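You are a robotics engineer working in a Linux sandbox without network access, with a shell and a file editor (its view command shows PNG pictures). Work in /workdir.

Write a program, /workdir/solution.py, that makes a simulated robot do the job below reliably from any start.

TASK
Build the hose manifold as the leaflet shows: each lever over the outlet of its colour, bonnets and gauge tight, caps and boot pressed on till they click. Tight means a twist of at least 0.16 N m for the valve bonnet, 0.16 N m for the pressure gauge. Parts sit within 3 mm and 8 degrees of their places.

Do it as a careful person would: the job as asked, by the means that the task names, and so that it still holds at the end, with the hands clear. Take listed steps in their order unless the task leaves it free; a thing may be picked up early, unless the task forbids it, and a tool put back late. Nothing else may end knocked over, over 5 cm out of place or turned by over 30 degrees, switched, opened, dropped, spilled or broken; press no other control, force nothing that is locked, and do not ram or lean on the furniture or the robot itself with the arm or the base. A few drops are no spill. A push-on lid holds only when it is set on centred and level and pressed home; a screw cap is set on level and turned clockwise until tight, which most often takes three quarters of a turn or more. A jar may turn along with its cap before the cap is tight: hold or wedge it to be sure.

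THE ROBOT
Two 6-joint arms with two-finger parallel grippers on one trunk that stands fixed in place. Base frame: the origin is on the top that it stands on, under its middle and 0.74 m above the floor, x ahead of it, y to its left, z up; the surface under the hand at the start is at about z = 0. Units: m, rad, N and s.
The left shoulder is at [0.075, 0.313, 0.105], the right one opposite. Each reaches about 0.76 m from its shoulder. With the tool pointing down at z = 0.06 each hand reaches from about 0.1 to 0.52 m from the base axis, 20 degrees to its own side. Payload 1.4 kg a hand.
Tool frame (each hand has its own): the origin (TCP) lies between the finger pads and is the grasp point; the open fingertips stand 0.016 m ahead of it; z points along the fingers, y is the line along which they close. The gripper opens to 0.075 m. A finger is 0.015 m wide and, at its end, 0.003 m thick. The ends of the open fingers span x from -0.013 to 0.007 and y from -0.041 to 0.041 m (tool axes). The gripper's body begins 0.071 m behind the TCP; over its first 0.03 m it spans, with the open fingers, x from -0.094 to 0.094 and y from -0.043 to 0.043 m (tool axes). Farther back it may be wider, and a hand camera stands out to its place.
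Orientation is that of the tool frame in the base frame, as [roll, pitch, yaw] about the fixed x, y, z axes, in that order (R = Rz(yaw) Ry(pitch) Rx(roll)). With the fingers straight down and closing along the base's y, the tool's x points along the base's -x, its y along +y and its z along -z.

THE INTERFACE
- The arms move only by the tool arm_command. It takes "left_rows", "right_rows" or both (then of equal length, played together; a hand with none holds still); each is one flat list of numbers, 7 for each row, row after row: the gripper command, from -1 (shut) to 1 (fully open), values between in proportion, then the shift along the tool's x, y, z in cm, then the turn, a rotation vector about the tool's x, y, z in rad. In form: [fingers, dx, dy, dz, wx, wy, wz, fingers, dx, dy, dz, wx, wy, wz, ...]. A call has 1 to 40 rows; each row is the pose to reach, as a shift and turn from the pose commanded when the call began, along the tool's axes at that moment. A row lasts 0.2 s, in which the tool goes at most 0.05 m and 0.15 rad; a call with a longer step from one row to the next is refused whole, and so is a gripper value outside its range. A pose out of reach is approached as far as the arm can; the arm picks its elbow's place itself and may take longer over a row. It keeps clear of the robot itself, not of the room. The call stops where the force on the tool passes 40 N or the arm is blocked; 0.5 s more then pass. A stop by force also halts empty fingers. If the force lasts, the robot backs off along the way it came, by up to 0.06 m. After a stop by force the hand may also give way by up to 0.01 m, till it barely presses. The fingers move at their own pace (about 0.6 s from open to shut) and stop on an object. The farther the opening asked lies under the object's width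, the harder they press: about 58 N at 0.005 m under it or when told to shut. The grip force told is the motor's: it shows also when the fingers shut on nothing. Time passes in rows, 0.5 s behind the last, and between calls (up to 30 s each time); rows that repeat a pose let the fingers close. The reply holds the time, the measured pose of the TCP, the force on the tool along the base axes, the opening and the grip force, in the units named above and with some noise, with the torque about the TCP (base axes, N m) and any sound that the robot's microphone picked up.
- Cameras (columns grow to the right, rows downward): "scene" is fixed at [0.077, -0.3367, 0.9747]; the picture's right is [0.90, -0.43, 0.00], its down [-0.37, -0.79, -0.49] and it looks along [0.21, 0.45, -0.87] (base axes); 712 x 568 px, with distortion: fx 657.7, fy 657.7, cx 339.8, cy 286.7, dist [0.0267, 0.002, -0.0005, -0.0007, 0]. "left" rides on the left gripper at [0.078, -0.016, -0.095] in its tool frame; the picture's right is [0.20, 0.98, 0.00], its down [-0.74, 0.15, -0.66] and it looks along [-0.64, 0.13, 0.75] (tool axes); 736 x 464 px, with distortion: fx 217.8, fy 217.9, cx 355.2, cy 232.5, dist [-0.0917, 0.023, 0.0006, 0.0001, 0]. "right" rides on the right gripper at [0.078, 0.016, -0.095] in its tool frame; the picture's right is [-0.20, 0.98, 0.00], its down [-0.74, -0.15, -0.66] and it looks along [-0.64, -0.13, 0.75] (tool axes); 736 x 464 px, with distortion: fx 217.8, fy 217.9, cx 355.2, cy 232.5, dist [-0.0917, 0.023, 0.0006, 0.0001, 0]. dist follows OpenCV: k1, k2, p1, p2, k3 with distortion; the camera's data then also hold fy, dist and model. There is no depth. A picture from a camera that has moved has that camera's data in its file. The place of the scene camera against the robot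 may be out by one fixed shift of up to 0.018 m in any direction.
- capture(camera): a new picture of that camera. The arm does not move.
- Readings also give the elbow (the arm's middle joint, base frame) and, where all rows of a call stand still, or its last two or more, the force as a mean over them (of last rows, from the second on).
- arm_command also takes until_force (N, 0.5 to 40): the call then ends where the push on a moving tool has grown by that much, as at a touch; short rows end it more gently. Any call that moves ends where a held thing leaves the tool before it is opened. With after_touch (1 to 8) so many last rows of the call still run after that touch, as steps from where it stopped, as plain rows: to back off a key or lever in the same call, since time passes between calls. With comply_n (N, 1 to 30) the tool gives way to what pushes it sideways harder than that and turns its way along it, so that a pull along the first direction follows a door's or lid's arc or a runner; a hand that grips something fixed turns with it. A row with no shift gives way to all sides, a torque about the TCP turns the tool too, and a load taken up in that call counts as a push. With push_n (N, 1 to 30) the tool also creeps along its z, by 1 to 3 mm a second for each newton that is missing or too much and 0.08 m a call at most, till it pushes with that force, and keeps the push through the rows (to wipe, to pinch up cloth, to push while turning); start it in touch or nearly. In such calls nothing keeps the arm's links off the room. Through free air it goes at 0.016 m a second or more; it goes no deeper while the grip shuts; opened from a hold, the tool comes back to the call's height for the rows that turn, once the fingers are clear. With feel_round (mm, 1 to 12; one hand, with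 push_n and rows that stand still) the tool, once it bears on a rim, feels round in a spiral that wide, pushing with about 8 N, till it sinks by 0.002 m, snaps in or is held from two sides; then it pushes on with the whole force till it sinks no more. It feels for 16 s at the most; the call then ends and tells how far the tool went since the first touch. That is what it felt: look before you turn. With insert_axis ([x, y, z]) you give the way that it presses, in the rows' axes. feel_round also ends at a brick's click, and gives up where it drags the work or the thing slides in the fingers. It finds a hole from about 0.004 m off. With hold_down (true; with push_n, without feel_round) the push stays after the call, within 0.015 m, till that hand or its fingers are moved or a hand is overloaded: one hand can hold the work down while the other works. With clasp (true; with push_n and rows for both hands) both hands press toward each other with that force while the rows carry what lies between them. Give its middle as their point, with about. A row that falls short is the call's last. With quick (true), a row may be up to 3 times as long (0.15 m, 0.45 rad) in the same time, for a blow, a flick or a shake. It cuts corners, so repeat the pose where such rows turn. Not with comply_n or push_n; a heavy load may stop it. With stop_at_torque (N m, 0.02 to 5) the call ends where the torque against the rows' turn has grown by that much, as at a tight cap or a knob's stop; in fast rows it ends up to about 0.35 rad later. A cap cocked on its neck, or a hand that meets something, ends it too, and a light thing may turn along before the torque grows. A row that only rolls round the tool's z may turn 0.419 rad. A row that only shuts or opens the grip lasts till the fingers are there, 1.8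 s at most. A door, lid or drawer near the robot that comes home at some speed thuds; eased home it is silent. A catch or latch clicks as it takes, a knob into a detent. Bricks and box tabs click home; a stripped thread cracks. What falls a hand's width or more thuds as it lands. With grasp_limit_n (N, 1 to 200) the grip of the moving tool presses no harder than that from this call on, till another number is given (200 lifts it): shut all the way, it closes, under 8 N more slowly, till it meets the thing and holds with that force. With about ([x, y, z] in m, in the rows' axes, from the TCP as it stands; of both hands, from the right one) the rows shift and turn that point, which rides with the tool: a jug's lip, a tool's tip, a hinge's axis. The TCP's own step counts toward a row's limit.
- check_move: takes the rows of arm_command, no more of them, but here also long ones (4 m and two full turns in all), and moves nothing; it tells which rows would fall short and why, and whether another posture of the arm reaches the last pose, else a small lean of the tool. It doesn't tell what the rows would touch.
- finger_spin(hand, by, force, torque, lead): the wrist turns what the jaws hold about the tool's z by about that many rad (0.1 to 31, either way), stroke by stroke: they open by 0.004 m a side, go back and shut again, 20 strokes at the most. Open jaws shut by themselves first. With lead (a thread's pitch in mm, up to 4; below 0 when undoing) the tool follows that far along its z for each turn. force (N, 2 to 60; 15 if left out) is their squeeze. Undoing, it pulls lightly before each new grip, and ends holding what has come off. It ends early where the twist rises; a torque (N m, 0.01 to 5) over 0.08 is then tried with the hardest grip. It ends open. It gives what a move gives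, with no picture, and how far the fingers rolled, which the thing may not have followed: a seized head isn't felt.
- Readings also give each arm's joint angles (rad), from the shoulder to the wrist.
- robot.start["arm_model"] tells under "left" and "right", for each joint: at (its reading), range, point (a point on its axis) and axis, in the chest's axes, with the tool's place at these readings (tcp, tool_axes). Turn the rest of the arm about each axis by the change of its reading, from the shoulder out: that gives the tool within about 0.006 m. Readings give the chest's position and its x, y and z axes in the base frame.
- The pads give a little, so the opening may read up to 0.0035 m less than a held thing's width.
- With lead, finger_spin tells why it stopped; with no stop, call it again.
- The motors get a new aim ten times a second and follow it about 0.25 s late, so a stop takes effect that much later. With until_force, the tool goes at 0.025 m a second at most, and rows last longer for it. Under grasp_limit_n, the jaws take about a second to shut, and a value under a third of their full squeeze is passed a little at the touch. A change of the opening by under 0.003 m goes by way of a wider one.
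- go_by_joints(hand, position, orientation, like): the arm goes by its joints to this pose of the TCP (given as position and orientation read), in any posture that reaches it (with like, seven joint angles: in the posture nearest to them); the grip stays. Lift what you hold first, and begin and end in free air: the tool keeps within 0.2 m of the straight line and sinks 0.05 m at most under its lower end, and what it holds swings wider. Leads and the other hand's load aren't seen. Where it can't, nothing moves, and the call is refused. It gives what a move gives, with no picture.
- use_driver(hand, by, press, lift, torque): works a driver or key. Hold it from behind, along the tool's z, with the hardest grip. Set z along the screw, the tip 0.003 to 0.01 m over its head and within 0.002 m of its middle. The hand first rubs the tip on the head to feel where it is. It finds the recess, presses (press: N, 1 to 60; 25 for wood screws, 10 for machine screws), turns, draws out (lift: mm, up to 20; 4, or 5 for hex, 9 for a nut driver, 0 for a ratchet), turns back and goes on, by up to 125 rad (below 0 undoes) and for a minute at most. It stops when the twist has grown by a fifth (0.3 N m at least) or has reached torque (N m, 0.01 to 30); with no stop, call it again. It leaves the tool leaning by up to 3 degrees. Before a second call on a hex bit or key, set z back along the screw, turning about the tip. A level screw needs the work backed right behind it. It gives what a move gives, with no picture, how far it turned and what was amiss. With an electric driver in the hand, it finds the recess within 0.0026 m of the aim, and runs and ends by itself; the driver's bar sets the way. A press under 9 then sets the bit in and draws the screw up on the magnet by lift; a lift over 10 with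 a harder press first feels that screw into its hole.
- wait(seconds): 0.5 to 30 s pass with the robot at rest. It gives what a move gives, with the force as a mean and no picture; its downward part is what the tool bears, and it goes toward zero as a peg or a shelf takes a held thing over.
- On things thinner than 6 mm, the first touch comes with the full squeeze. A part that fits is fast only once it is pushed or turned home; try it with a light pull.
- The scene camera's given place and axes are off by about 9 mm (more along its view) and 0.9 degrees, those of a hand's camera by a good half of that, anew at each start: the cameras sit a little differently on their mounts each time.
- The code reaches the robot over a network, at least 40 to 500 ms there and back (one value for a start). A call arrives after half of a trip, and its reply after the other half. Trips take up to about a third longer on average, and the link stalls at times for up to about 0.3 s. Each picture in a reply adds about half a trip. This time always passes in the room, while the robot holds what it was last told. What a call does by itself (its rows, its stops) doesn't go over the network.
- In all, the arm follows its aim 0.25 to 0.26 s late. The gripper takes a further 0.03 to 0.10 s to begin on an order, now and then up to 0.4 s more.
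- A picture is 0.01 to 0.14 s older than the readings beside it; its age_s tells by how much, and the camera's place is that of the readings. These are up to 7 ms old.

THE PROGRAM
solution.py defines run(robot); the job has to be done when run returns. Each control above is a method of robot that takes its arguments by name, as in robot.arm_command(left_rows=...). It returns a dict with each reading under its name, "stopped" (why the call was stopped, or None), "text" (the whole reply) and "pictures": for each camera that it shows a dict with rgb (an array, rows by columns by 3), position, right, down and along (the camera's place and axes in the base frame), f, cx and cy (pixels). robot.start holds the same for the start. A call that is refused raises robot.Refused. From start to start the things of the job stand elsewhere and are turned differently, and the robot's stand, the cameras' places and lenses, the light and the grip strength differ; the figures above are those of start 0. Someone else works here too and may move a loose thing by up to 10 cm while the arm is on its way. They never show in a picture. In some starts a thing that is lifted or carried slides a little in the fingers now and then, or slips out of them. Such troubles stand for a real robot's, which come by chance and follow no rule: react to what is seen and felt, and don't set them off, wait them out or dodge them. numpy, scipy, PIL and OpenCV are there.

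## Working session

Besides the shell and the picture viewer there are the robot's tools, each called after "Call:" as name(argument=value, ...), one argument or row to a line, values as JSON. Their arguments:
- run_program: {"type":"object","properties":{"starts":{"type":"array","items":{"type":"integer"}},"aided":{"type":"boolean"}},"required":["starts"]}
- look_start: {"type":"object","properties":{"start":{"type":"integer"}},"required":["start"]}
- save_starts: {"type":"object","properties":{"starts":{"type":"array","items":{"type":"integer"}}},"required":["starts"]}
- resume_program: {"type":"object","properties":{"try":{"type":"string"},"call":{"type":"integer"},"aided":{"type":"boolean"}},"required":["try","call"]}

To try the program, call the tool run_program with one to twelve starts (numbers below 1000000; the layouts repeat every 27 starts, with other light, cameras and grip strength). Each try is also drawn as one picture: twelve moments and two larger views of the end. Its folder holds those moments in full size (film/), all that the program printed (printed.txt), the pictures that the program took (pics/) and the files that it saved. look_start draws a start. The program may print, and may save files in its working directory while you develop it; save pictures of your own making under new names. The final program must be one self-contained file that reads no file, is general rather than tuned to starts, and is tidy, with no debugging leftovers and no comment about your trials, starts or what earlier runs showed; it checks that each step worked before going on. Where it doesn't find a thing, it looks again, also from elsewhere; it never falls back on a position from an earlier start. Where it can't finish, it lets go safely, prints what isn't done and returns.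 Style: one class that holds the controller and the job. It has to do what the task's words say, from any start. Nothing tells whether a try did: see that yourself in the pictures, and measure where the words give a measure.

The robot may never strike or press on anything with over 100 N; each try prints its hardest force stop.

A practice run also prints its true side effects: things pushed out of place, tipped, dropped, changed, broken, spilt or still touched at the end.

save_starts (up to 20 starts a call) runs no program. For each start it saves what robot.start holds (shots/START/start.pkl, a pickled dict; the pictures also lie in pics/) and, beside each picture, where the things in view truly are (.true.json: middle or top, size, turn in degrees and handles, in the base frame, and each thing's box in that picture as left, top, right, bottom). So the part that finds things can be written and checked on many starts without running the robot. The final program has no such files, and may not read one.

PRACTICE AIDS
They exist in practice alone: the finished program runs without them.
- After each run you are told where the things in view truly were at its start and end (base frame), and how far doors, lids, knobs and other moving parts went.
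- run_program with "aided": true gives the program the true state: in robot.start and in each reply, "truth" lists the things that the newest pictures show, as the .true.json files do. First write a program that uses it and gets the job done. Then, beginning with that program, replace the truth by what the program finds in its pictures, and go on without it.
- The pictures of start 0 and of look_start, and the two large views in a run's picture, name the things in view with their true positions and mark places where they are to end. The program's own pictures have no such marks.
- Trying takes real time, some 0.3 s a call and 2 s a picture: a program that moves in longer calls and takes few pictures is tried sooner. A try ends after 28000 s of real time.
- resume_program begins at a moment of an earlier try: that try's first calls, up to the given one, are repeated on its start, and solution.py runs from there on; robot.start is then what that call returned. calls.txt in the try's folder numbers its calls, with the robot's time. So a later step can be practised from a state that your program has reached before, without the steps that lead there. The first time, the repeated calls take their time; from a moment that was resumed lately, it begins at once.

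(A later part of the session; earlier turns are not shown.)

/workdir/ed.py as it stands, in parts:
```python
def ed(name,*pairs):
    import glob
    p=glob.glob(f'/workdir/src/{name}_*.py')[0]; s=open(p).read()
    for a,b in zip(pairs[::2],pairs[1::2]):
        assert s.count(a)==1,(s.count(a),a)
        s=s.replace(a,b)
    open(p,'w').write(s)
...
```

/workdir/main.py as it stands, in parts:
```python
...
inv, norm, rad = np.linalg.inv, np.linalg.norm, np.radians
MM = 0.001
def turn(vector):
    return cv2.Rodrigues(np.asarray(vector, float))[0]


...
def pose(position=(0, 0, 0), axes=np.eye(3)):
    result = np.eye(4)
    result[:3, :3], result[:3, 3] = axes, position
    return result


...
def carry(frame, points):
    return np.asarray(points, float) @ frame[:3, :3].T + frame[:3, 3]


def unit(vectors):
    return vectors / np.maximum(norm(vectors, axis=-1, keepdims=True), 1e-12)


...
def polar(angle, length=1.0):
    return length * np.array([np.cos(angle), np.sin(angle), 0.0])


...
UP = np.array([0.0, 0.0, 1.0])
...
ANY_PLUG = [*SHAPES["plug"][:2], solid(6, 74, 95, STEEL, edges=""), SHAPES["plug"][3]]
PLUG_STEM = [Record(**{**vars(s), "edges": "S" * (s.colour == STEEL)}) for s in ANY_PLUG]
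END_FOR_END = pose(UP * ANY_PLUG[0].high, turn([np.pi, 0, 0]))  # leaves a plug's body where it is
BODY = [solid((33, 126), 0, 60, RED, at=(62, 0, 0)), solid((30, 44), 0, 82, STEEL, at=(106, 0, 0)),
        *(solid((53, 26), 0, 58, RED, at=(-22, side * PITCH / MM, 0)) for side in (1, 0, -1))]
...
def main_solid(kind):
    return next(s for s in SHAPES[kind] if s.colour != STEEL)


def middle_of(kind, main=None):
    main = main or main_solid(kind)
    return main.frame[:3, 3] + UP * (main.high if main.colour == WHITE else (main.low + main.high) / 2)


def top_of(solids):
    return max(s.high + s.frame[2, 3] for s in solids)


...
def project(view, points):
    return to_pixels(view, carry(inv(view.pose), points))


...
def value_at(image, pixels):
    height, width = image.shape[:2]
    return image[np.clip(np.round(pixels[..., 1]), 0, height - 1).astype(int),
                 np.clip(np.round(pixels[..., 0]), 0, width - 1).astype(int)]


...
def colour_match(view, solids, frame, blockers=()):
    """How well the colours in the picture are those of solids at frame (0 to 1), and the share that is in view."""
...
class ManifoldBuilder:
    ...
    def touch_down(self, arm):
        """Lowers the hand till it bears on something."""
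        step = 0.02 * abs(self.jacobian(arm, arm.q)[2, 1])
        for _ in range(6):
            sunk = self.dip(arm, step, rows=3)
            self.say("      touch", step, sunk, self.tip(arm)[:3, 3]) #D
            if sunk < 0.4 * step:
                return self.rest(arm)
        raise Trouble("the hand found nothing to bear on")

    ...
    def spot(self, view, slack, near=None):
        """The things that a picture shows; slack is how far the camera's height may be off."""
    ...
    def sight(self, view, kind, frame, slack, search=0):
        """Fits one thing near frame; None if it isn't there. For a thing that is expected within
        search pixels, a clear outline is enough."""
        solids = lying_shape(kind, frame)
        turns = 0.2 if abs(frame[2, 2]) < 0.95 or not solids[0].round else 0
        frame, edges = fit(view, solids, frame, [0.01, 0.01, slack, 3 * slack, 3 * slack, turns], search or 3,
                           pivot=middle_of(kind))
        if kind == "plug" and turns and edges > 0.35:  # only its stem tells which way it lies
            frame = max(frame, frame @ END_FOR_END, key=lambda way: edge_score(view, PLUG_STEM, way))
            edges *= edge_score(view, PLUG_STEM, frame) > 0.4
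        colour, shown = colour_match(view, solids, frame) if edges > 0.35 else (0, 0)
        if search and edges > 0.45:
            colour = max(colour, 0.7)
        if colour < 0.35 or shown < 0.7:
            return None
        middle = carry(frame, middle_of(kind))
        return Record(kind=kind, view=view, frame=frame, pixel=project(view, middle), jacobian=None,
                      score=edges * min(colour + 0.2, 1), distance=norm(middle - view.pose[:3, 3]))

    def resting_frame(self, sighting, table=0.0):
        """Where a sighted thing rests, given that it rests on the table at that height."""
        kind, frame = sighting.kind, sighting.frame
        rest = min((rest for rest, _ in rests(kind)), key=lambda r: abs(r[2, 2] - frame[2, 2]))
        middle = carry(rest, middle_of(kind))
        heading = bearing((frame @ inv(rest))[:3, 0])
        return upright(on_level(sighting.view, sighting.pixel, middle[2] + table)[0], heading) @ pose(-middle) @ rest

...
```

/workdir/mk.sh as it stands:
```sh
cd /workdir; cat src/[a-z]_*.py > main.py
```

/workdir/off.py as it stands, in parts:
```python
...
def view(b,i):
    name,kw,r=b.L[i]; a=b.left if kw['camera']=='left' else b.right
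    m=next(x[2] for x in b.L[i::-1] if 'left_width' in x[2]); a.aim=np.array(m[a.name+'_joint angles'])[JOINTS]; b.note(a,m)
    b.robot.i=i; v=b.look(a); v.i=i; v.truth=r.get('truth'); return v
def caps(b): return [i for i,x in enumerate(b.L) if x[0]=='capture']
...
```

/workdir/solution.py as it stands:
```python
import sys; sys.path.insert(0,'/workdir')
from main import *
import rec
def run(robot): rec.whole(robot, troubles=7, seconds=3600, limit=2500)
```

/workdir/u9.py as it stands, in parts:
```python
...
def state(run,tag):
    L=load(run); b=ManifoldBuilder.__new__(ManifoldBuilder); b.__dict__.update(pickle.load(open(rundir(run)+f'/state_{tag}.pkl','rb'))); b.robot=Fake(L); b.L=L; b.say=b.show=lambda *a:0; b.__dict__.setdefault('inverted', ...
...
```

```bash
cd /workdir; export OMP_NUM_THREADS=1 OPENBLAS_NUM_THREADS=1; cat seg.sh vw.py; ./seg.sh 49.169 465 640 "steer|touch |check" | cut -c1-170
```

```text
#!/bin/sh
# seg.sh RUN.START from to [grep -v pattern]
r=$(printf %03d ${1%.*}); awk -v a=$2 -v b=$3 '$1>=a && $1<=b' runs/${r}_start${1#*.}/out.txt | grep -vE "head pan|${4:-^$}" | sed -E 's/ +/ /g'
"""vw.py RUN.K:call[:x,y,half] ... -> raw pictures with overlays"""
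from rec import *
ims=[];lab=[];cache={}
cols=int(sys.argv[1]); W=1440//cols
for a in sys.argv[2:]:
    r,i,*roi=a.split(':')
    if r not in cache: cache[r]=load(r),pickle.load(open(rundir(r)+'/show.pkl','rb'))
    L,S=cache[r]; base=L[0][1].get('base',0); i=min((j for j,x in enumerate(L) if x[0]=='capture'),key=lambda j:abs(j+base-int(i)))
    im=pixels(list(L[i][2]['pictures'].values())[0])['rgb']; P=[p for j,p in S if j==i and len(p)]; x=y=0
    if roi:
        v=eval(roi[0]); cx,cy,h=v if not np.isscalar(v) else (*((P[0].max(0)+P[0].min(0))/2 if P else (360,195)),v)
        x=int(np.clip(cx-h,0,736-2*h)); y=int(np.clip(cy-h,0,464-2*h)); im=im[y:y+2*h,x:x+2*h]
    sc=W/im.shape[1]; im=cv2.resize(im,None,fx=sc,fy=sc,interpolation=cv2.INTER_CUBIC if sc>1 else cv2.INTER_AREA)
    for k,px in enumerate(P):
        for p in px: cv2.circle(im,tuple(int(k) for k in np.round(((p-[x,y]+.5)*sc-.5)*16)),6,[(255,0,255),(0,255,255),(0,255,0)][k%3],-1,cv2.LINE_AA,4)
    ims.append(im); lab.append(f'{r}:{i+base}')
mont(ims,cols=cols,labels=lab)
465 station 0.57 [-0.1 0.3 -0.0]
465 CHECK bonnet 1.00 [0.4 0.2 1.4] heading 0.0 fast 1.00 1.00 0.44 0.43 0.12 0.06 0.00
465 TRUTH bonnet [0.367, 0.646, 0.011] -11 0 [0.0, 0.022]
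465 ===== bonnet green t=654 real=1298
465 pick bonnet left [376.2 645.0 10.7] yaw 0 tilt 43 skew 0 room 14 relay
469 look1 [-0.5 -0.6 -0.0] 0.91
472 look2 failed
474 look1 [-0.6 -0.2 0.0] 0.87
477 look2 failed
477 look2 [0.1 0.1 0.0] 0.87 depth z 20.4
481 width 0.0507 [-4.5 0.1 -8.6]
483 held 0.84 [-5.1 0.5 -9.5] axis [30.8 26.9]
483 put down bonnet [140.0 620.0 25.3] -90 [-970.1 242.5 0.0]
486 held 0.87 [-5.1 0.5 -9.5] axis [-967.1 251.7]
491 TRUTH bonnet [0.117, 0.621, 0.03] -107 93 [-0.006, 0.066]
493 pick bonnet left [123.5 621.4 25.3] yaw -93 tilt 43 skew 0 room 6 relay
495 look1 [-19.4 -8.3 0.0] 0.67
495 pick bonnet left [124.9 607.8 25.3] yaw 88 tilt 46 skew 0 room 13 relay
497 look1 [18.7 -4.8 0.0] 0.88
497 pick bonnet left [122.9 608.5 25.3] yaw 86 tilt -47 skew 0 room 12 relay
499 look1 [-18.4 5.1 -0.0] 0.82
499 pick bonnet left [125.2 608.1 25.3] yaw 87 tilt 46 skew 0 room 13 relay
501 look1 [18.3 -5.4 0.0] 0.88
501 pick bonnet left [122.8 608.3 25.3] yaw 86 tilt -47 skew 0 room 12 relay
503 look1 [-18.9 5.8 -0.0] 0.81
503 pick bonnet left [124.6 608.6 25.3] yaw -93 tilt -47 skew 0 room 12 relay
506 look1 [-4.3 1.7 0.0] 0.68
508 look2 [20.5 -4.7 0.0] 0.66 depth z 25.9
511 width 0.0507 [-4.1 0.0 -10.2]
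513 held 0.86 [-3.7 0.5 -11.1] axis [-967.5 252.6]
513 put down bonnet [160.0 600.0 25.7] -67 [834.5 -551.0 -0.1]
516 held 0.89 [-3.7 0.4 -11.1] axis [840.1 -542.4]
521 TRUTH bonnet [0.161, 0.588, 0.032] 52 93 [-0.005, 0.068]
523 pick bonnet left [170.9 587.9 25.7] yaw 78 tilt 46 skew 0 room 13 relay
525 look1 [14.4 -18.2 -0.4] 0.80
525 pick bonnet left [167.5 581.6 25.3] yaw 77 tilt -47 skew 0 room 9 relay
527 look1 [-15.0 10.4 -0.0] 0.79
527 pick bonnet left [170.3 580.1 25.3] yaw 78 tilt 46 skew 0 room 13 relay
529 look1 [15.5 -10.7 0.0] 0.74
529 pick bonnet left [168.0 581.3 25.3] yaw 77 tilt -47 skew 0 room 9 relay
531 look1 [-15.6 10.7 -0.0] 0.75
531 pick bonnet left [170.2 580.1 25.3] yaw -102 tilt -47 skew 0 room 12 relay
534 look1 [14.4 -9.1 0.0] 0.93
534 pick bonnet left [166.7 582.7 25.3] yaw 77 tilt -47 skew 0 room 10 relay
537 look1 [-14.4 9.7 0.0] 0.81
537 pick bonnet left [170.2 580.7 25.3] yaw 78 tilt 46 skew 0 room 13 relay
539 look1 [15.7 -10.9 0.0] 0.80
539 TROUBLE the bonnet could not be picked up
543 station 0.41 [-1.0 -0.0 -0.0]
543 CHECK bonnet 0.31 [-0.1 -0.3 -4.0] heading 0.0 0.31 0.31 0.24 0.13 0.06 0.01 -0.02
543 TRUTH bonnet [0.159, 0.581, 0.026] 57 90 [-0.011, 0.063]
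545 station 0.51 [0.3 0.8 -0.0]
545 CHECK bonnet 0.28 [0.0 -0.1 -4.1] heading 0.0 0.28 0.21 0.10 0.12 0.12 -0.01 -0.06
545 TRUTH bonnet [0.159, 0.581, 0.026] 57 90 [-0.011, 0.063]
547 station 0.39 [0.1 -0.9 0.0]
547 CHECK bonnet 0.39 [-0.3 -0.3 -5.0] heading 0.0 0.39 0.27 0.25 0.17 0.19 0.16 0.13
547 TRUTH bonnet [0.159, 0.581, 0.026] 57 90 [-0.011, 0.063]
547 pick bonnet left [168.0 581.6 25.3] yaw 77 tilt -47 skew 0 room 10 relay
549 look1 [-15.9 11.1 -0.0] 0.81
549 pick bonnet left [170.0 580.9 25.3] yaw -102 tilt -47 skew 0 room 12 relay
552 look1 [15.2 -9.7 0.0] 0.91
552 pick bonnet left [167.2 582.9 25.3] yaw 77 tilt -47 skew 0 room 10 relay
555 look1 [-15.3 10.0 0.0] 0.82
555 pick bonnet left [169.8 581.2 25.3] yaw 78 tilt 46 skew 0 room 13 relay
557 look1 [16.4 -11.1 0.0] 0.80
557 pick bonnet left [168.3 581.8 25.3] yaw 78 tilt 10 skew 0 room 51 relay
559 look1 [0.2 0.8 -0.0] 0.84
561 look2 [-0.4 0.1 0.0] 0.72 depth z 25.4
564 width 0.0513 [8.9 0.1 -7.6]
566 held 0.88 [8.0 0.5 -7.7] axis [-826.7 562.6]
566 put down bonnet [140.0 620.0 25.4] 165 [718.9 -695.1 0.2]
568 SLID
568 held 0.76 [7.2 0.5 -6.2] axis [716.9 -696.7]
574 TRUTH bonnet [0.135, 0.608, 0.026] -132 89 [-0.011, 0.062]
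576 pick bonnet left [145.2 609.1 25.4] yaw 61 tilt 46 skew 0 room 13 relay
578 look1 [4.8 4.2 -0.1] 0.84
581 look2 [3.1 -0.9 -0.0] 0.81 depth z 24.9
585 width 0.0513 [-11.5 0.4 3.1]
587 held 0.83 [-13.0 0.8 3.8] axis [741.1 -671.4]
587 put down bonnet [140.0 620.0 0.0] -75 [0.0 0.0 1000.0]
590 held 1.00 [-13.0 1.0 3.7] axis [6.9 -7.7]
593 TRUTH bonnet [0.126, 0.615, 0.021] 112 2 [0.008, 0.033]
595 pick bonnet left [133.9 616.4 10.7] yaw 0 tilt 10 skew 0 room 64 direct
597 look1 [-0.7 -3.7 -0.0] 0.84
599 look2 [0.7 -0.1 0.0] 0.88 depth z 0.4
601 width 0.0507 [1.9 -0.0 11.0]
603 held 0.89 [1.6 0.2 10.7] axis [-9.7 -2.6]
605 held 0.72 [1.8 0.1 10.8] axis [17.9 -3.0]
605 station 0.64 [0.5 0.5 0.0]
609 held 0.74 [1.8 0.2 10.8] axis [12.6 0.3]
609 station 0.51 [0.3 -0.0 0.0]
611 peck bonnet 93 0 (0, 0) [-0.3 0.1 -8.5] lag [11.3]
612 held 0.69 [1.7 0.1 10.8] axis [33.4 24.3]
612 station 0.46 [-0.3 -0.3 -0.0]
614 peck bonnet 72 0 (0, 0) [-0.3 0.3 -3.8] lag [26.4]
615 twisted [0.5 -0.6 0.4] [8.2, 3.3, 3.0]
617 pull 0.3 [8.8, 3.3, -6.4]
619 screw bonnet 12 60 -60
623 stroke 0.33 0.15 [0.2 1.5 -1.1]
627 stroke 0.65 0.08 [0.2 0.9 -0.4]
631 stroke 0.98 0.15 [0.5 1.1 -0.9]
635 stroke 1.31 0.11 [0.2 1.4 -0.7]
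639 stroke 1.64 0.07 [-0.1 1.7 -0.7]
```

```bash
cd /workdir; export OMP_NUM_THREADS=1 OPENBLAS_NUM_THREADS=1; python3 vw.py 4 49.169:495:360,200,110 49.169:497:360,200,110 49.169:508:360,200,150 49.169:525:360,200,110 49.169:527:360,200,110 49.169:534:360,200,110 49.169:559:360,200,110 49.169:578:360,200,110 49.169:581:360,200,150 49.169:597:360,200,110 49.169:469:360,200,110 49.169:472:360,200,150; ./seg.sh 49.169 380 465 "steer|touch |check|stroke|more" | cut -c1-150 | head -40
```

```text
380 width 0.0507 [2.1 0.0 10.8]
382 held 0.69 [2.5 0.4 11.1] axis [20.6 -0.8]
383 >> stopped in row 8 (left hand): the held thing left the tool; the commanded pose is now the measured one
383 TROUBLE the bonnet slipped out of the fingers
390 station 0.69 [-2.0 1.0 -0.0]
390 CHECK bonnet 0.41 [-0.2 -0.1 -5.7] heading 0.0 0.41 0.29 0.27 0.15 0.12 0.03 0.02
390 TRUTH bonnet [0.367, 0.646, 0.011] -11 0 [0.0, 0.022]
392 station 0.61 [0.1 -0.5 0.0]
392 CHECK bonnet 0.36 [-0.1 -0.2 -6.1] heading 0.0 0.36 0.29 0.28 0.13 0.15 0.08 0.01
392 TRUTH bonnet [0.367, 0.646, 0.011] -11 0 [0.0, 0.022]
394 station 0.46 [-0.4 -0.9 0.0]
394 CHECK bonnet 0.33 [-0.2 0.2 -4.9] heading 0.0 0.33 0.27 0.25 0.12 0.05 0.02 -0.05
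394 TRUTH bonnet [0.367, 0.646, 0.011] -11 0 [0.0, 0.022]
394 pick bonnet left [302.9 543.0 10.7] yaw 0 tilt 10 skew 0 room 45 direct
396 look1 [-0.7 0.8 0.0] 0.93
398 look2 failed
400 look1 [-0.8 0.4 0.0] 0.93
402 look2 failed
402 look2 [0.0 0.0 0.0] 0.93 depth z -0.6
404 width 0.051 [1.3 -0.0 10.0]
406 held 0.75 [1.3 0.3 10.0] axis [-10.5 -8.8]
408 held 0.72 [1.6 0.4 10.1] axis [-44.4 16.8]
408 station 0.53 [0.7 0.1 0.0]
413 held 0.63 [1.4 0.3 10.0] axis [-0.6 -1.1]
413 station 0.51 [-0.1 0.2 -0.0]
415 peck bonnet 93 0 (0, 0) [-0.2 -0.5 -6.2] lag [18.1]
417 held 0.67 [1.3 0.0 10.0] axis [0.3 8.2]
417 station 0.60 [-0.7 0.2 -0.0]
418 peck bonnet 72 0 (0, 0) [1.0 -0.6 -4.6] lag [23.1]
419 twisted [0.2 -0.7 0.4] [9.7, -1.7, 2.9]
421 pull 0.3 [9.0, -1.6, -7.3]
423 screw bonnet 12 60 -60
459 >> stopped in row 25 (left hand): the torque grew by the amount asked; the commanded pose is now the measured one
461 tight after 2.88 turns
465 station 0.57 [-0.1 0.3 -0.0]
465 CHECK bonnet 1.00 [0.4 0.2 1.4] heading 0.0 fast 1.00 1.00 0.44 0.43 0.12 0.06 0.00
465 TRUTH bonnet [0.367, 0.646, 0.011] -11 0 [0.0, 0.022]
465 ===== bonnet green t=654 real=1298
465 pick bonnet left [376.2 645.0 10.7] yaw 0 tilt 43 skew 0 room 14 relay
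```

View /workdir/v/a.png

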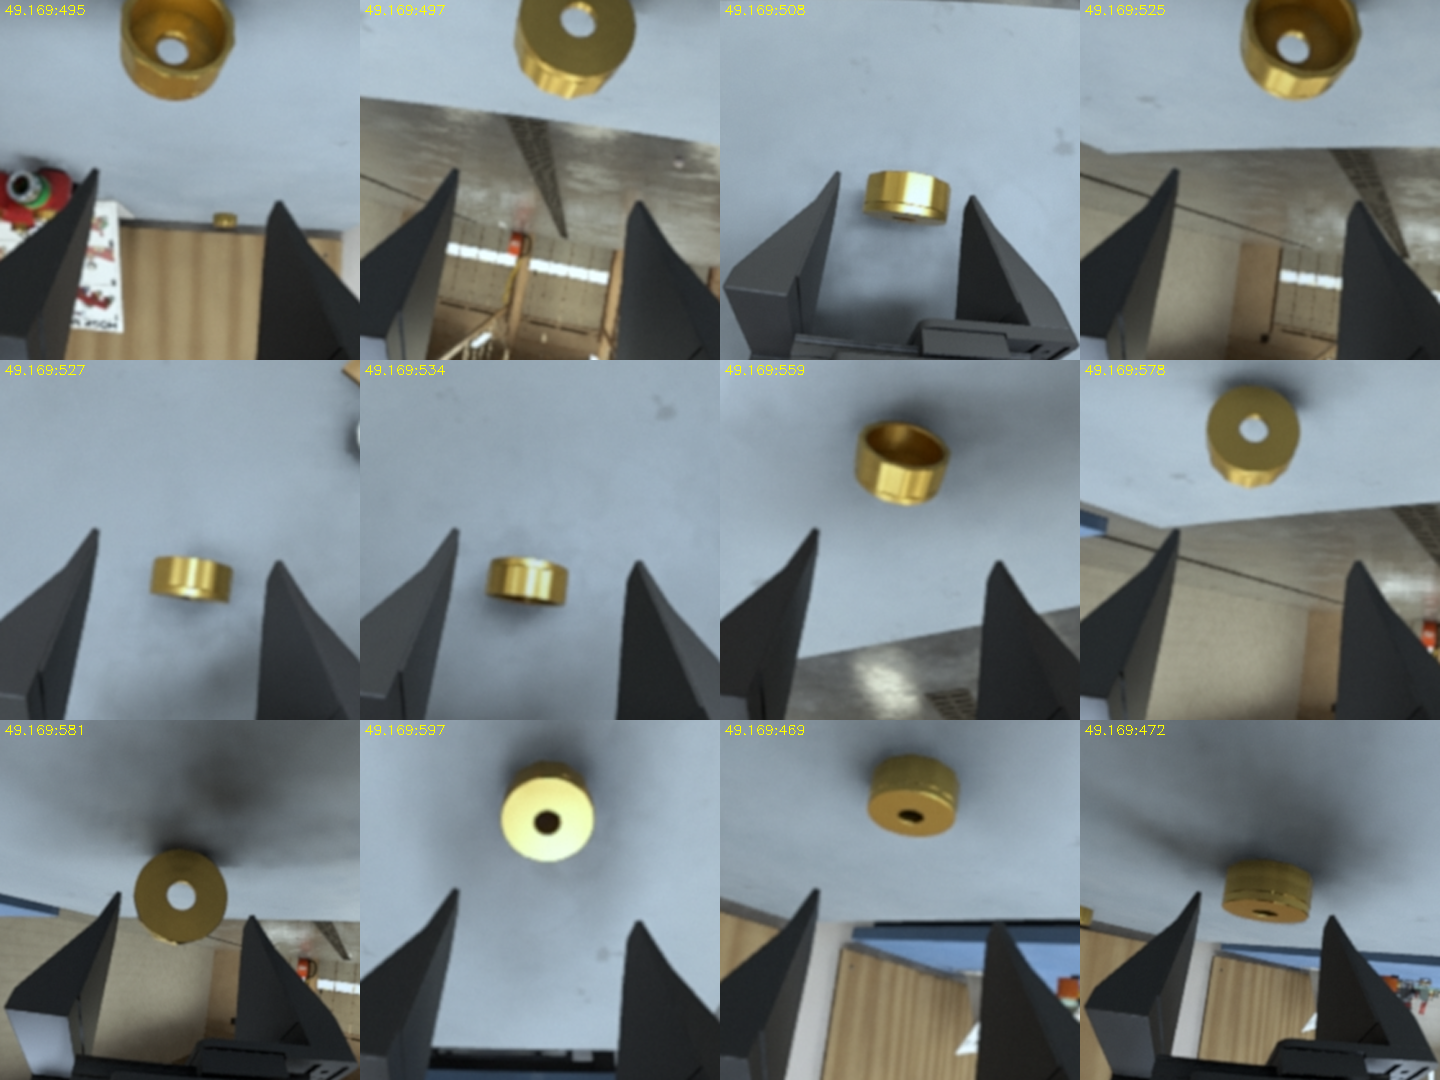

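```bash
cd /workdir; cat u9.py; cat ed.py; cat off.py | head -40; ls runs | tail -30
```

```text
from off import *
def state(run,tag):
    L=load(run); b=ManifoldBuilder.__new__(ManifoldBuilder); b.__dict__.update(pickle.load(open(rundir(run)+f'/state_{tag}.pkl','rb'))); b.robot=Fake(L); b.L=L; b.say=b.show=lambda *a:0; b.__dict__.setdefault('inverted',set()); return b
if __name__=='__main__':
  ims=[]
  for run,tag,i,P in (('35.50','survey',65,(.5125,.7738)),('35.33','plug_green',114,(.619,.641)),('35.47','plug_blue',88,(.61,.55)),('35.48','plug_blue',92,(.176,.448)),('35.49','plug_blue',94,(.346,.654)),('35.34','survey',68,(.1595,.3315))):
    b=state(run,tag); v=view(b,i); t=min(b.things,key=lambda t:norm(t.middle[:2]-P)); S=SHAPES[t.kind][:2]; items=[(S,t.frame)]
    for search in (6,20):
        f,e=fit(v,S,t.frame,[0.01,0.01,0.004,0.012,0.012,0],search,pivot=middle_of(t.kind)); print(run,search,'%.2f'%e,(1000*(f-t.frame)[:3,3]).round(1),np.round(colour_match(v,S,f),2))
    px=project(v,t.middle); roi=(px[0]-60,px[1]-60,120,120); ims.append(draw(v,items+[(S,f,'',())],2,roi))
    ims.append(draw(Record(image=PAL[v.colours].astype(np.float32),open=v.open),[],2,roi,mask=True))
  mont(ims,cols=6)
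def ed(name,*pairs):
    import glob
    p=glob.glob(f'/workdir/src/{name}_*.py')[0]; s=open(p).read()
    for a,b in zip(pairs[::2],pairs[1::2]):
        assert s.count(a)==1,(s.count(a),a)
        s=s.replace(a,b)
    open(p,'w').write(s)
def cut(name,first,last,new):
    """replace from the start of first up to (not including) last"""
    import glob
    p=glob.glob(f'/workdir/src/{name}_*.py')[0]; s=open(p).read()
    assert s.count(first)==1,(s.count(first),first)
    i=s.index(first); j=len(s) if last is None else s.index(last,i+1)
    open(p,'w').write(s[:i]+new+s[j:])
from main import *
from rec import *
class Fake:
    def __init__(s,L): s.L=L; s.start=L[0][2]; s.i=0
    def capture(s,camera): r=s.L[s.i][2]; pixels(r['pictures'][camera]); return r
def builder(run):
    L=load(run); b=ManifoldBuilder(Fake(L)); b.L=L; b.say=b.show=lambda *a:0; return b
def view(b,i):
    name,kw,r=b.L[i]; a=b.left if kw['camera']=='left' else b.right
    m=next(x[2] for x in b.L[i::-1] if 'left_width' in x[2]); a.aim=np.array(m[a.name+'_joint angles'])[JOINTS]; b.note(a,m)
    b.robot.i=i; v=b.look(a); v.i=i; v.truth=r.get('truth'); return v
def caps(b): return [i for i,x in enumerate(b.L) if x[0]=='capture']
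def draw(v,items,sc=1,roi=None,mask=False):
    im=v.image.copy()
    if mask: im[~v.open]=im[~v.open]*0.5+[0,60,60]
    if roi is not None:
        x,y,w,h=[int(k) for k in roi]; x=int(np.clip(x,0,736-w));y=int(np.clip(y,0,464-h)); im=im[y:y+h,x:x+w]
    else: x=y=0
    im=cv2.resize(im,None,fx=sc,fy=sc,interpolation=cv2.INTER_CUBIC).clip(0,255).astype(np.uint8)
    for it in items:
        px=outline(v,it[0],it[1],it[3] if len(it)>3 else ())[1]
        for p in px: cv2.circle(im,tuple(int(k) for k in np.round(((p-[x,y]+.5)*sc-.5)*16)),8,(255,0,255) if len(it)<4 else (0,255,255),-1,cv2.LINE_AA,4)
        if len(it)>2 and it[2] and len(px): cv2.putText(im,it[2],tuple(int(k) for k in ((px.max(0)-[x,y])*sc)),0,0.4,(0,0,255),1)
    return im
PAL=np.array([(128,128,128),(255,0,0),(220,170,0),(0,200,0),(0,0,255),(0,0,0),(255,255,255)],np.uint8)
def resumed(run,state):
    L=load(run); b=ManifoldBuilder.__new__(ManifoldBuilder); b.__dict__.update(pickle.load(open(rundir(state[0])+f'/state_{state[1]}.pkl','rb')))
    b.robot=Fake(L); b.L=L; b.say=b.show=lambda *a:0; return b
045_start152
045_start156
045_start159
045_start162
045_start163
045_start164
045_start165
045_start166
045_start167
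045_start168
045_start169
045_start170
046_start168
047_start168
048_start156
048_start166
048_start168
048_start169
049_start156
049_start166
049_start168
049_start169
049_start173
049_start176
049_start177
049_start178
049_start180
049_start181
049_start185
049_start188
```

```bash
cd /workdir; export OMP_NUM_THREADS=1 OPENBLAS_NUM_THREADS=1; nproc; cat > w1.py <<'E'
from u9 import *
import sys
from multiprocessing import Pool
FLIP=pose(UP*0.0214,turn([np.pi,0,0]))
FACE=np.array([polar(a,r)+UP*0.0214 for a in np.arange(0,6.28,0.4) for r in (0.012,0.015,0.018,0.022)])
def job(a):
    run,tag,lo,hi=a; b=state(run,tag); b.unsteady.add('bonnet'); out=[]
    for i in caps(b):
        if not lo<=i<=hi: continue
        v=view(b,i); T=[t for t in v.truth or [] if 'bonnet' in t['name'] and t['centre'][2]<0.04]
        for s in b.spot(v,0.004):
            if s.kind!='bonnet' or s.score<0.4: continue
            m=carry(s.frame,middle_of('bonnet')); t=min(T,key=lambda t:norm(t['centre']-m),default=None)
            if t is None or norm(t['centre']-m)>0.03: continue
            eye=v.pose[:3,3]; f=max((s.frame,s.frame@FLIP),key=lambda w:w[:3,2]@(eye-m)); c=f[:3,2]@unit(eye-m)
            px=project(v,carry(f,FACE)); l=value_at(v.image,px).mean(1)[value_at(v.open,px)]
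            out.append((run,i,t['tilt'],round(s.distance,2),round(c,2),round(float(l.std()/l.mean()),3),round(float((np.percentile(l,85)-np.percentile(l,15))/np.median(l)),3),round(float(s.frame[2,2]),1)))
    return out
if __name__=='__main__':
    J=[('49.169','bonnet_blue',lo,lo+30) for lo in range(390,600,31)]+[(f'49.{k}','survey',lo,lo+35) for k in (173,176,178,180) for lo in (0,36)]
    R=sum(Pool(4).map(job,J),[]); pickle.dump(R,open('w1.pkl','wb'))
    print('side'); [print(r) for r in R if r[2]>20]
    U=np.array([r[3:] for r in R if r[2]<20]); print('upright',len(U),'flipped now',(U[:,4]<0.5).sum())
    for lo,hi in ((0,.25),(.25,.35),(.35,.5),(.5,.7),(.7,1.1)):
        k=(U[:,1]>lo)&(U[:,1]<=hi)
        if k.any(): print(lo,hi,k.sum(),np.percentile(U[k,2],[50,90,100]),np.percentile(U[k,3],[50,90,100]))
    print([r for r in R if r[2]<20 and r[5]>0.08])
E
time python3 w1.py
```

```text
1
side
('49.169', 495, 90, np.float64(0.19), np.float64(0.81), 0.386, 0.617, -0.0)
('49.169', 497, 90, np.float64(0.18), np.float64(0.82), 0.093, 0.184, 0.0)
('49.169', 499, 90, np.float64(0.23), np.float64(0.13), 0.331, 0.7, 0.0)
('49.169', 501, 90, np.float64(0.18), np.float64(0.83), 0.082, 0.149, -0.0)
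('49.169', 503, 90, np.float64(0.23), np.float64(0.13), 0.254, 0.487, 0.0)
('49.169', 508, 90, np.float64(0.16), np.float64(0.19), 0.114, 0.163, 0.0)
('49.169', 525, 90, np.float64(0.18), np.float64(0.81), 0.572, 0.779, 0.0)
('49.169', 527, 90, np.float64(0.23), np.float64(0.1), 0.109, 0.167, 0.0)
('49.169', 529, 90, np.float64(0.18), np.float64(0.82), 0.55, 0.664, 0.0)
('49.169', 531, 90, np.float64(0.23), np.float64(0.11), 0.13, 0.182, 0.0)
('49.169', 534, 90, np.float64(0.23), np.float64(0.14), 0.263, 0.4, 0.0)
('49.169', 537, 90, np.float64(0.23), np.float64(0.11), 0.134, 0.237, 0.0)
('49.169', 539, 90, np.float64(0.18), np.float64(0.82), 0.554, 0.671, 0.0)
('49.169', 545, 90, np.float64(0.41), np.float64(0.68), 0.534, 1.377, -0.0)
('49.169', 549, 90, np.float64(0.23), np.float64(0.11), 0.134, 0.249, 0.0)
('49.169', 552, 90, np.float64(0.23), np.float64(0.14), 0.268, 0.492, 0.0)
('49.169', 555, 90, np.float64(0.23), np.float64(0.11), 0.114, 0.161, 0.0)
('49.169', 557, 90, np.float64(0.18), np.float64(0.83), 0.537, 0.643, 0.0)
('49.169', 559, 90, np.float64(0.21), np.float64(0.49), 0.389, 0.897, 0.0)
('49.169', 561, 90, np.float64(0.16), np.float64(0.66), 0.39, 0.768, 0.0)
('49.169', 578, 90, np.float64(0.22), np.float64(0.88), 0.05, 0.073, -0.0)
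upright 87 flipped now 51
0 0.25 5 [0.091  0.1236 0.142 ] [0.167  0.2722 0.341 ]
0.25 0.35 3 [0.077  0.1178 0.128 ] [0.138  0.2404 0.266 ]
0.35 0.5 15 [0.063 0.104 0.105] [0.072  0.1682 0.196 ]
0.5 0.7 35 [0.036 0.058 0.07 ] [0.063  0.0974 0.131 ]
0.7 1.1 29 [0.043  0.0868 0.092 ] [0.099  0.1976 0.217 ]
[('49.169', 398, 0, np.float64(0.54), np.float64(0.22), 0.091, 0.167, -1.0), ('49.169', 406, 0, np.float64(0.54), np.float64(0.26), 0.128, 0.266, 1.0), ('49.169', 469, 0, np.float64(0.49), np.float64(0.23), 0.091, 0.169, -1.0), ('49.169', 474, 0, np.float64(0.49), np.float64(0.23), 0.096, 0.154, -1.0), ('49.169', 483, 0, np.float64(0.44), np.float64(0.15), 0.142, 0.341, -1.0), ('49.169', 547, 0, np.float64(0.52), np.float64(0.47), 0.083, 0.126, 1.0), ('49.169', 599, 0, np.float64(0.16), np.float64(0.74), 0.086, 0.195, 1.0), ('49.169', 605, 0, np.float64(0.55), np.float64(0.45), 0.104, 0.179, -1.0), ('49.173', 55, 0, np.float64(0.26), np.float64(0.95), 0.09, 0.212, 1.0), ('49.173', 59, 0, np.float64(0.54), np.float64(0.44), 0.104, 0.196, -1.0), ('49.173', 61, 0, np.float64(0.32), np.float64(0.92), 0.091, 0.208, 1.0), ('49.173', 65, 0, np.float64(0.55), np.float64(0.44), 0.095, 0.104, -1.0), ('49.176', 33, 0, np.float64(0.55), np.float64(0.44), 0.094, 0.092, -1.0), ('49.176', 45, 0, np.float64(0.3), np.float64(0.84), 0.081, 0.186, 1.0), ('49.180', 43, 0, np.float64(0.25), np.float64(0.96), 0.092, 0.217, 1.0), ('49.180', 59, 0, np.float64(0.58), np.float64(0.42), 0.105, 0.152, 1.0), ('49.180', 67, 0, np.float64(0.43), np.float64(0.47), 0.09, 0.132, -1.0)]
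real	2m8.110s
user	4m4.595s
sys	0m0.913s
```

```bash
cd /workdir; export OMP_NUM_THREADS=1 OPENBLAS_NUM_THREADS=1; python3 - <<'E'
from ed import *
ed('b','''END_FOR_END = pose(UP * ANY_PLUG[0].high, turn([np.pi, 0, 0]))  # leaves a plug's body where it is
''','''BONNET_TOP = np.array([polar(angle, radius) + UP * 21.4 for angle in np.arange(0, 6.3, 0.4) for radius in (12, 15, 18, 22)]) * MM
''','''def top_of(solids):''','''def both_ways(kind, frame):
    """The two poses, end for end, in which a round thing's body fills the same place."""
    return frame, frame @ pose(UP * main_solid(kind).high, turn([np.pi, 0, 0]))


def top_of(solids):''')
ed('d','''max(frame, frame @ END_FOR_END, key=''','''max(both_ways(kind, frame), key=''',
'''        colour, shown = colour_match(view, solids, frame) if edges > 0.35''','''        if kind == "bonnet" and kind in self.unsteady:
            frame = self.bonnet_way(view, frame)
        colour, shown = colour_match(view, solids, frame) if edges > 0.35''',
'''    def resting_frame(self''','''    def bonnet_way(self, view, frame):
        """Which way round a bonnet lies: its top is evenly lit, its hollow underside is not. If the picture shows
        neither well, it lies as it was known to."""
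        middle, ways = carry(frame, middle_of("bonnet")), both_ways("bonnet", frame)
        toward = unit(view.pose[:3, 3] - middle)
        averted, facing = sorted(ways, key=lambda way: way[:3, 2] @ toward)
        if facing[:3, 2] @ toward > 0.35:
            light = value_at(view.image, project(view, carry(facing, BONNET_TOP))).mean(1)
            return facing if light.std() < 0.22 * light.mean() else averted
        known = sum(t.support * t.frame[:3, 2] for t in self.things if t.kind == "bonnet" and norm(t.middle - middle) < 0.03)
        return max(ways, key=lambda way: way[:3, 2] @ (known + UP * 0.4))

    def resting_frame(self''')
ed('c','''        for _ in range(6):
            sunk''','''        for _ in range(max(6, int(0.025 / step))):
            sunk''')
E
sh mk.sh; python3 lint.py; ./seg.sh 49.177 770 2400 "steer|check |stroke|more|station|CHECK|TRUTH" | cut -c1-200 | head -70; ls runs/049_start177/*.pkl | xargs -n1 basename | tr '\n' ' '
```

```text
unused globals {'run'}
unused methods set() unknown self set()
770 lowered [-0.7 -0.5 84.4]
773 == checkpoint collar_blue
773 ===== collar yellow t=1359 real=2090
975 pick collar left [146.5 316.3 4.5] yaw 30 tilt -8 skew 0 room 9 relay
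976 TROUBLE the arm was stopped on its way
1263 pick collar left [146.5 316.3 4.5] yaw 15 tilt -20 skew 0 room 3 relay
1265 look1 [-1.1 -0.6 0.0] 0.77
1267 look2 [1.5 1.0 0.0] 0.71 depth z 4.5
1271 touch 0.001538 0.001767 [150.4 317.0 12.4]
1272 touch 0.001538 0.001535 [148.5 316.6 10.9]
1273 touch 0.001538 0.001842 [146.2 315.8 9.0]
1274 touch 0.001538 0.001665 [144.2 315.0 7.3]
1275 touch 0.001538 0.001487 [142.5 314.5 5.9]
1276 touch 0.001538 0.001722 [140.0 313.5 4.1]
1276 TROUBLE the hand found nothing to bear on
1561 pick collar left [146.5 315.8 4.5] yaw 15 tilt -20 skew 0 room 3 relay
1563 look1 [-1.1 -0.3 0.0] 0.73
1565 look2 [1.2 1.1 0.0] 0.75 depth z 4.1
1573 touch 0.001523 0.001482 [150.7 316.6 13.8]
1574 touch 0.001523 0.001602 [149.0 316.0 12.2]
1575 touch 0.001523 0.001831 [146.8 315.3 10.4]
1576 touch 0.001523 0.00146 [145.1 314.9 9.0]
1577 touch 0.001523 0.001456 [142.9 314.0 7.5]
1578 touch 0.001523 0.001557 [141.1 313.4 5.9]
1578 TROUBLE the hand found nothing to bear on
1863 pick collar left [146.4 315.7 4.5] yaw 15 tilt -20 skew 0 room 3 relay
1865 look1 [-0.9 -0.0 0.0] 0.73
1867 look2 [1.1 0.9 0.0] 0.74 depth z 4.1
1871 touch 0.001533 0.001509 [151.0 316.5 10.3]
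1872 touch 0.001533 0.00144 [149.4 316.0 8.9]
1873 touch 0.001533 0.001225 [147.6 315.4 7.7]
1874 touch 0.001533 0.001544 [145.8 314.9 6.1]
1875 touch 0.001533 0.001358 [144.0 314.4 4.8]
1876 touch 0.001533 0.001449 [141.9 313.7 3.3]
1876 TROUBLE the hand found nothing to bear on
2161 pick collar left [146.4 315.7 4.5] yaw 15 tilt -20 skew 0 room 3 relay
2163 look1 [-0.9 -0.3 0.0] 0.69
2165 look2 [1.2 1.2 0.0] 0.76 depth z 3.9
2169 touch 0.001539 0.00185 [150.6 316.5 11.7]
2170 touch 0.001539 0.001266 [149.1 316.1 10.4]
2171 touch 0.001539 0.001626 [147.3 315.6 8.8]
2172 touch 0.001539 0.001405 [145.6 315.0 7.4]
2173 touch 0.001539 0.001354 [143.7 314.2 6.0]
2174 touch 0.001539 0.001614 [141.1 313.6 4.4]
2174 TROUBLE the hand found nothing to bear on
lags.pkl log.pkl show.pkl state_bonnet_blue.pkl state_bonnet_green.pkl state_bonnet_yellow.pkl state_boot_port.pkl state_collar_blue.pkl state_collar_green.pkl state_gauge_port.pkl state_plug_blue.pkl state_plug_green.pkl state_plug_yellow.pkl state_ring_blue.pkl state_ring_green.pkl state_ring_yellow.pkl state_survey.pkl 
```

```bash
cd /workdir; for k in 173 180 181 185 188 176; do echo == $k; grep -nE "TROUBLE|stopped" runs/049_start$k/out.txt | grep -v "torque grew" | cut -c1-190; done
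```

```text
== 173
164:319 TROUBLE the ring would not go on
== 180
613:1019 TROUBLE the blue lever would not go on
== 181
528:925 TROUBLE the fingers did not get hold of the collar
597:1028    >> stopped in row 9 (right hand): the held thing left the tool; the commanded pose is now the measured one
598:1028 TROUBLE the blue lever slipped out of the fingers
== 185
438:796 TROUBLE the boot would not go on
== 188
547:878    >> stopped in row 2 (right hand): the force on the tool passed its limit at 40 N (the readings are from after the stop); the commanded pose is now the measured one
548:880    >> stopped in row 2 (right hand): the arm was blocked; the commanded pose is now the measured one
550:881    >> stopped in row 3 (right hand): the arm was blocked; the commanded pose is now the measured one
552:882    >> stopped in row 3 (right hand): the arm was blocked; the commanded pose is now the measured one
555:888    >> stopped in row 2 (right hand): the arm was blocked (hand on something outside); the commanded pose is now the measured one
556:890    >> stopped in row 2 (right hand): the arm was blocked (hand on something outside); the commanded pose is now the measured one
562:894    >> stopped in row 9 (right hand): the arm was blocked; the commanded pose is now the measured one
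== 176
32:96    >> stopped in row 5 (left hand): the held thing left the tool; the commanded pose is now the measured one
33:96 TROUBLE the plug slipped out of the fingers
```

```bash
cd /workdir; ./seg.sh 49.188 868 915 "check " | cut -c1-170; echo; ./seg.sh 49.173 270 345 "steer|check |touch" | cut -c1-130; echo; ./seg.sh 49.181 912 945 "check " | cut -c1-130
```

```text
868 not seen
870 look1 [-2.1 -1.3 0.0] 0.81
873 look2 [-14.7 -3.3 0.0] 0.53 depth z -8.8
878 >> stopped in row 2 (right hand): the force on the tool passed its limit at 40 N (the readings are from after the stop); the commanded pose is now the measured one
880 >> stopped in row 2 (right hand): the arm was blocked; the commanded pose is now the measured one
880 steer 7 [10.0 6.0 16.2]
881 >> stopped in row 3 (right hand): the arm was blocked; the commanded pose is now the measured one
881 touch 0.009571 0.01052 [513.2 -119.1 -23.8]
882 >> stopped in row 3 (right hand): the arm was blocked; the commanded pose is now the measured one
882 touch 0.009571 0.003681 [523.3 -115.9 -27.4]
883 TOUCH right -39.9 r 0.51 [23.5 0.4 8.9]
888 >> stopped in row 2 (right hand): the arm was blocked (hand on something outside); the commanded pose is now the measured one
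890 >> stopped in row 2 (right hand): the arm was blocked (hand on something outside); the commanded pose is now the measured one
890 steer 7 [-48.0 -18.7 -110.7]
891 touch 0.01126 0.041 [580.1 -102.3 45.8]
892 touch 0.01126 -0.00486 [589.5 -98.5 50.6]
893 not the table [598.4 -95.1 77.7]
893 pick blue lever right [518.0 -116.4 7.5] yaw 67 tilt 16 skew 24 room 12 relay
894 >> stopped in row 9 (right hand): the arm was blocked; the commanded pose is now the measured one
897 look1 [-2.9 4.2 0.0] 0.68
899 look2 [-4.0 -4.8 0.0] 0.68 depth z 1.4
904 steer 5 [0.2 0.1 0.9]
905 touch 0.009791 0.005861 [512.7 -111.0 4.5]
906 touch 0.009791 0.0004624 [512.5 -110.9 4.1]
907 TOUCH right 3.6 r 0.49 [-0.6 -2.7 -0.2]
908 width 0.0195 [-47.7 0.4 15.5]
910 held 0.62 [-46.1 0.1 16.9] axis [-7.6 -2.3]
910 put down blue lever [240.0 20.0 0.0] 15 [0.0 0.0 1000.0]
913 held 0.67 [-46.0 -0.1 17.0] axis [11.4 -2.9]
915 touch 0.007727 0.007831 [204.9 50.1 3.8]

271 held 0.79 [0.8 -0.0 -1.1] axis [159.5 -11.1]
271 station 0.61 [0.1 -0.5 0.0]
274 peck ring 90 5 (-2, 0) [-2.2 0.1 3.5] lag [52.7]
282 peck ring 90 6 (0.5, 0.8) [-1.7 0.8 3.0] lag [44.7]
290 peck ring 90 7 (0.5, -0.8) [-1.6 0.5 2.5] lag [48.3]
299 peck ring 90 8 (-1, 0.8) [-2.1 0.3 2.6] lag [40.7]
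308 peck ring 90 9 (-1, -0.8) [-2.2 0.8 2.2] lag [44.3]
317 peck ring 90 10 (3, 0) [-2.5 0.1 2.7] lag [53.0]
319 peck ring 90 11 (-3, 0) [-2.8 0.7 2.3] lag [53.5]
319 TROUBLE the ring would not go on
320 put down ring [140.0 620.0 0.0] 0 [0.0 0.0 1000.0]
322 held 0.52 [0.6 0.3 -1.3] axis [-6.7 7.8]
326 TRUTH ring [0.133, 0.619, 0.007] 32 1 [0.0, 0.015]
331 station 0.61 [0.5 0.2 0.0]
331 CHECK ring 0.45 [-0.4 -0.8 -5.1] heading 0.0 0.45 0.35 0.30 0.18 0.07 0.09 0.01
331 TRUTH ring [0.36, 0.146, 0.071] 151 0 [0.064, 0.078]
333 station 0.58 [0.1 0.5 0.0]
333 CHECK ring 0.36 [-0.5 0.4 -3.3] heading 0.0 0.36 0.33 0.26 0.17 0.13 0.11 -0.02
333 TRUTH ring [0.366, 0.335, 0.071] -93 0 [0.064, 0.078]
335 station 0.75 [-0.4 -1.5 -0.0]
335 CHECK ring 0.32 [-0.5 -0.3 -3.3] heading 0.0 0.32 0.29 0.27 0.21 0.10 0.09 -0.05
335 TRUTH ring [0.366, 0.335, 0.071] -93 0 [0.064, 0.078]
335 pick ring left [140.8 617.3 13.7] yaw 0 tilt 10 skew 0 room 56 direct
337 look1 [0.8 2.4 -0.0] 0.63
339 look2 [-1.0 -1.2 0.0] 0.54 depth z 1.7
344 TOUCH left 0.0 r 0.33 [-0.7 1.0 0.8]
345 width 0.0301 [0.7 0.0 0.7]

912 TOUCH left 3.7 r 0.58 [-5.4 7.0 -0.9]
919 steer 7 [-1.1 2.1 -22.3]
920 touch 0.01136 0.02382 [302.5 -228.1 12.6]
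921 touch 0.01136 0.006916 [301.3 -225.8 5.7]
922 touch 0.01136 0.0007041 [301.0 -225.3 5.0]
923 TOUCH left 2.8 r 0.58 [4.5 -7.1 -0.1]
924 width 0 [-1.7 0.0 6.1]
925 TROUBLE the fingers did not get hold of the collar
931 station 0.73 [1.0 -2.2 -0.0]
931 CHECK collar 0.27 [-0.1 0.0 9.1] heading 0.0 0.25 0.26 0.27 0.14 0.11
931 TRUTH collar [0.453, 0.141, 0.088] 170 0 [0.084, 0.093]
933 station 0.78 [-0.0 1.9 -0.0]
933 CHECK collar 0.21 [0.1 0.0 8.0] heading 0.0 0.20 0.21 0.17 0.07 0.05
933 TRUTH collar [0.453, 0.141, 0.088] 170 0 [0.084, 0.093]
935 station 0.79 [0.3 -2.1 0.0]
935 CHECK collar 0.28 [-0.2 -0.3 -2.9] heading 0.0 0.28 0.10 0.10 0.03 0.04
935 TRUTH collar [0.453, 0.141, 0.088] 170 0 [0.084, 0.093]
935 pick collar right [305.8 -231.7 4.5] yaw 0 tilt 10 skew 0 room 36 relay
938 look1 [4.5 -7.2 0.0] 0.85
940 look2 [-0.1 -0.9 0.0] 0.63 depth z 2.2
943 steer 3 [-0.3 -0.9 2.0]
944 touch 0.005012 0.00494 [311.2 -238.4 3.4]
945 touch 0.005012 0.001183 [310.9 -238.2 2.2]
```

```bash
cd /workdir; ./seg.sh 49.180 950 1065 "steer|check |touch" | cut -c1-120; echo; ./seg.sh 49.185 745 825 "steer|check |touch" | cut -c1-120
```

```text
951 pull 5.1 [3.7, -2.7, -2.0]
960 peck blue lever 111 4 (2, 0) [2.9 -1.5 7.6] lag [47.8]
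961 held 0.63 [7.2 0.2 1.9] axis [70.4 -69.9]
961 station 0.64 [-2.8 -0.7 -0.0]
969 peck blue lever 111 5 (-2, 0) [3.5 -1.5 6.9] lag [40.5]
977 peck blue lever 111 6 (0.5, 0.8) [3.0 -0.6 -1.5] lag [38.9]
986 peck blue lever 111 7 (0.5, -0.8) [4.8 -2.8 7.3] lag [49.1]
994 peck blue lever 111 8 (-1, 0.8) [8.6 -7.0 7.8] lag [56.8]
1002 peck blue lever 111 9 (-1, -0.8) [13.7 -13.7 -6.7] lag [22.1]
1011 peck blue lever 111 10 (3, 0) [14.6 -8.8 7.3] lag [46.7]
1019 peck blue lever 111 11 (-3, 0) [12.0 -11.8 7.4] lag [61.6]
1019 TROUBLE the blue lever would not go on
1020 put down blue lever [140.0 -20.0 0.0] 0 [0.0 0.0 1000.0]
1022 held 0.55 [7.2 0.3 1.8] axis [-0.2 2.4]
1026 TRUTH lever [0.134, 0.019, 0.01] -166 2 [0.0, 0.02]
1031 station 0.75 [0.3 0.5 -0.0]
1031 CHECK blue lever 0.14 [0.1 0.1 1.3] heading 0.3 0.14 0.13 0.06 0.06
1031 TRUTH lever [0.24, -0.084, 0.008] 137 0 [0.0, 0.016]
1033 station 0.86 [1.9 1.2 0.0]
1033 CHECK blue lever 0.28 [0.2 0.2 2.2] heading 0.3 0.28 0.25 0.28 0.25
1033 TRUTH lever [0.24, -0.084, 0.008] 137 0 [0.0, 0.016]
1035 station 0.68 [-1.4 -1.3 -0.0]
1035 CHECK blue lever 0.11 [-0.1 0.0 -3.8] heading -0.5 0.11 0.05 0.02 0.02
1035 TRUTH lever [0.24, -0.084, 0.008] 137 0 [0.0, 0.016]
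1037 station 0.65 [0.6 -0.6 0.0]
1042 flats 0.0066
1042 TRUTH plug [0.43, -0.009, 0.068] 93 0 [0.016, 0.12]
1043 pick blue lever left [124.9 38.9 7.5] yaw 0 tilt 28 skew 0 room 31 direct
1045 look1 [0.9 0.3 0.0] 0.63
1048 look2 [1.0 0.4 0.0] 0.44 depth z -1.4
1053 TOUCH left -0.1 r 0.33 [0.7 0.3 0.1]
1054 width 0.0219 [5.3 0.0 2.0]
1056 held 0.51 [5.8 0.2 2.2] axis [-0.9 -18.1]
1058 held 0.63 [5.9 0.3 2.2] axis [12.3 3.2]
1058 station 0.86 [0.6 1.8 -0.0]
1064 held 0.60 [5.9 0.4 2.2] axis [25.3 -42.7]
1064 station 0.73 [-0.3 -1.4 0.0]

745 peck boot 106 6 (0.5, 0.8) [11.5 -0.7 -1.2] lag [45.4]
754 peck boot 106 7 (0.5, -0.8) [14.8 -1.6 -0.4] lag [38.9]
756 pull 11.0 [11.2, -0.7, 5.1]
765 peck boot 106 8 (-1, 0.8) [14.3 -0.5 -1.1] lag [46.2]
767 pull 10.6 [6.7, -0.6, 1.8]
776 peck boot 106 9 (-1, -0.8) [10.5 -1.6 -1.3] lag [44.8]
785 peck boot 106 10 (3, 0) [5.4 0.3 -3.0] lag [36.3]
787 pull 9.3 [3.9, 0.2, -1.8]
796 peck boot 106 11 (-3, 0) [12.1 -0.5 -0.7] lag [34.9]
796 TROUBLE the boot would not go on
797 put down boot [140.0 620.0 0.0] 0 [0.0 0.0 1000.0]
799 held 0.75 [1.5 0.3 8.4] axis [25.0 58.5]
808 station 0.85 [-0.5 2.2 0.0]
808 CHECK boot 0.25 [-0.1 0.3 7.1] heading 0.0 0.19 0.25 0.20
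810 station 0.86 [-1.2 0.5 -0.0]
810 CHECK boot 0.25 [-0.1 0.1 7.3] heading 0.0 0.12 0.25 0.14
812 station 1.00 [-0.1 -3.4 0.0]
812 CHECK boot 0.38 [-0.2 -0.0 -2.2] heading 0.0 0.38 0.19 0.15
812 pick boot left [138.3 615.3 9.9] yaw 0 tilt 16 skew 0 room 62 direct
814 look1 [0.0 -0.8 -0.0] 0.94
816 look2 [-0.3 -0.6 0.0] 0.89 depth z -0.1
821 width 0.054 [3.9 -0.0 9.0]
823 held 0.89 [3.3 0.1 8.3] axis [-4.6 10.3]
825 held 0.69 [3.4 0.2 8.4] axis [1.1 5.9]
825 station 0.51 [0.7 2.9 0.0]
```

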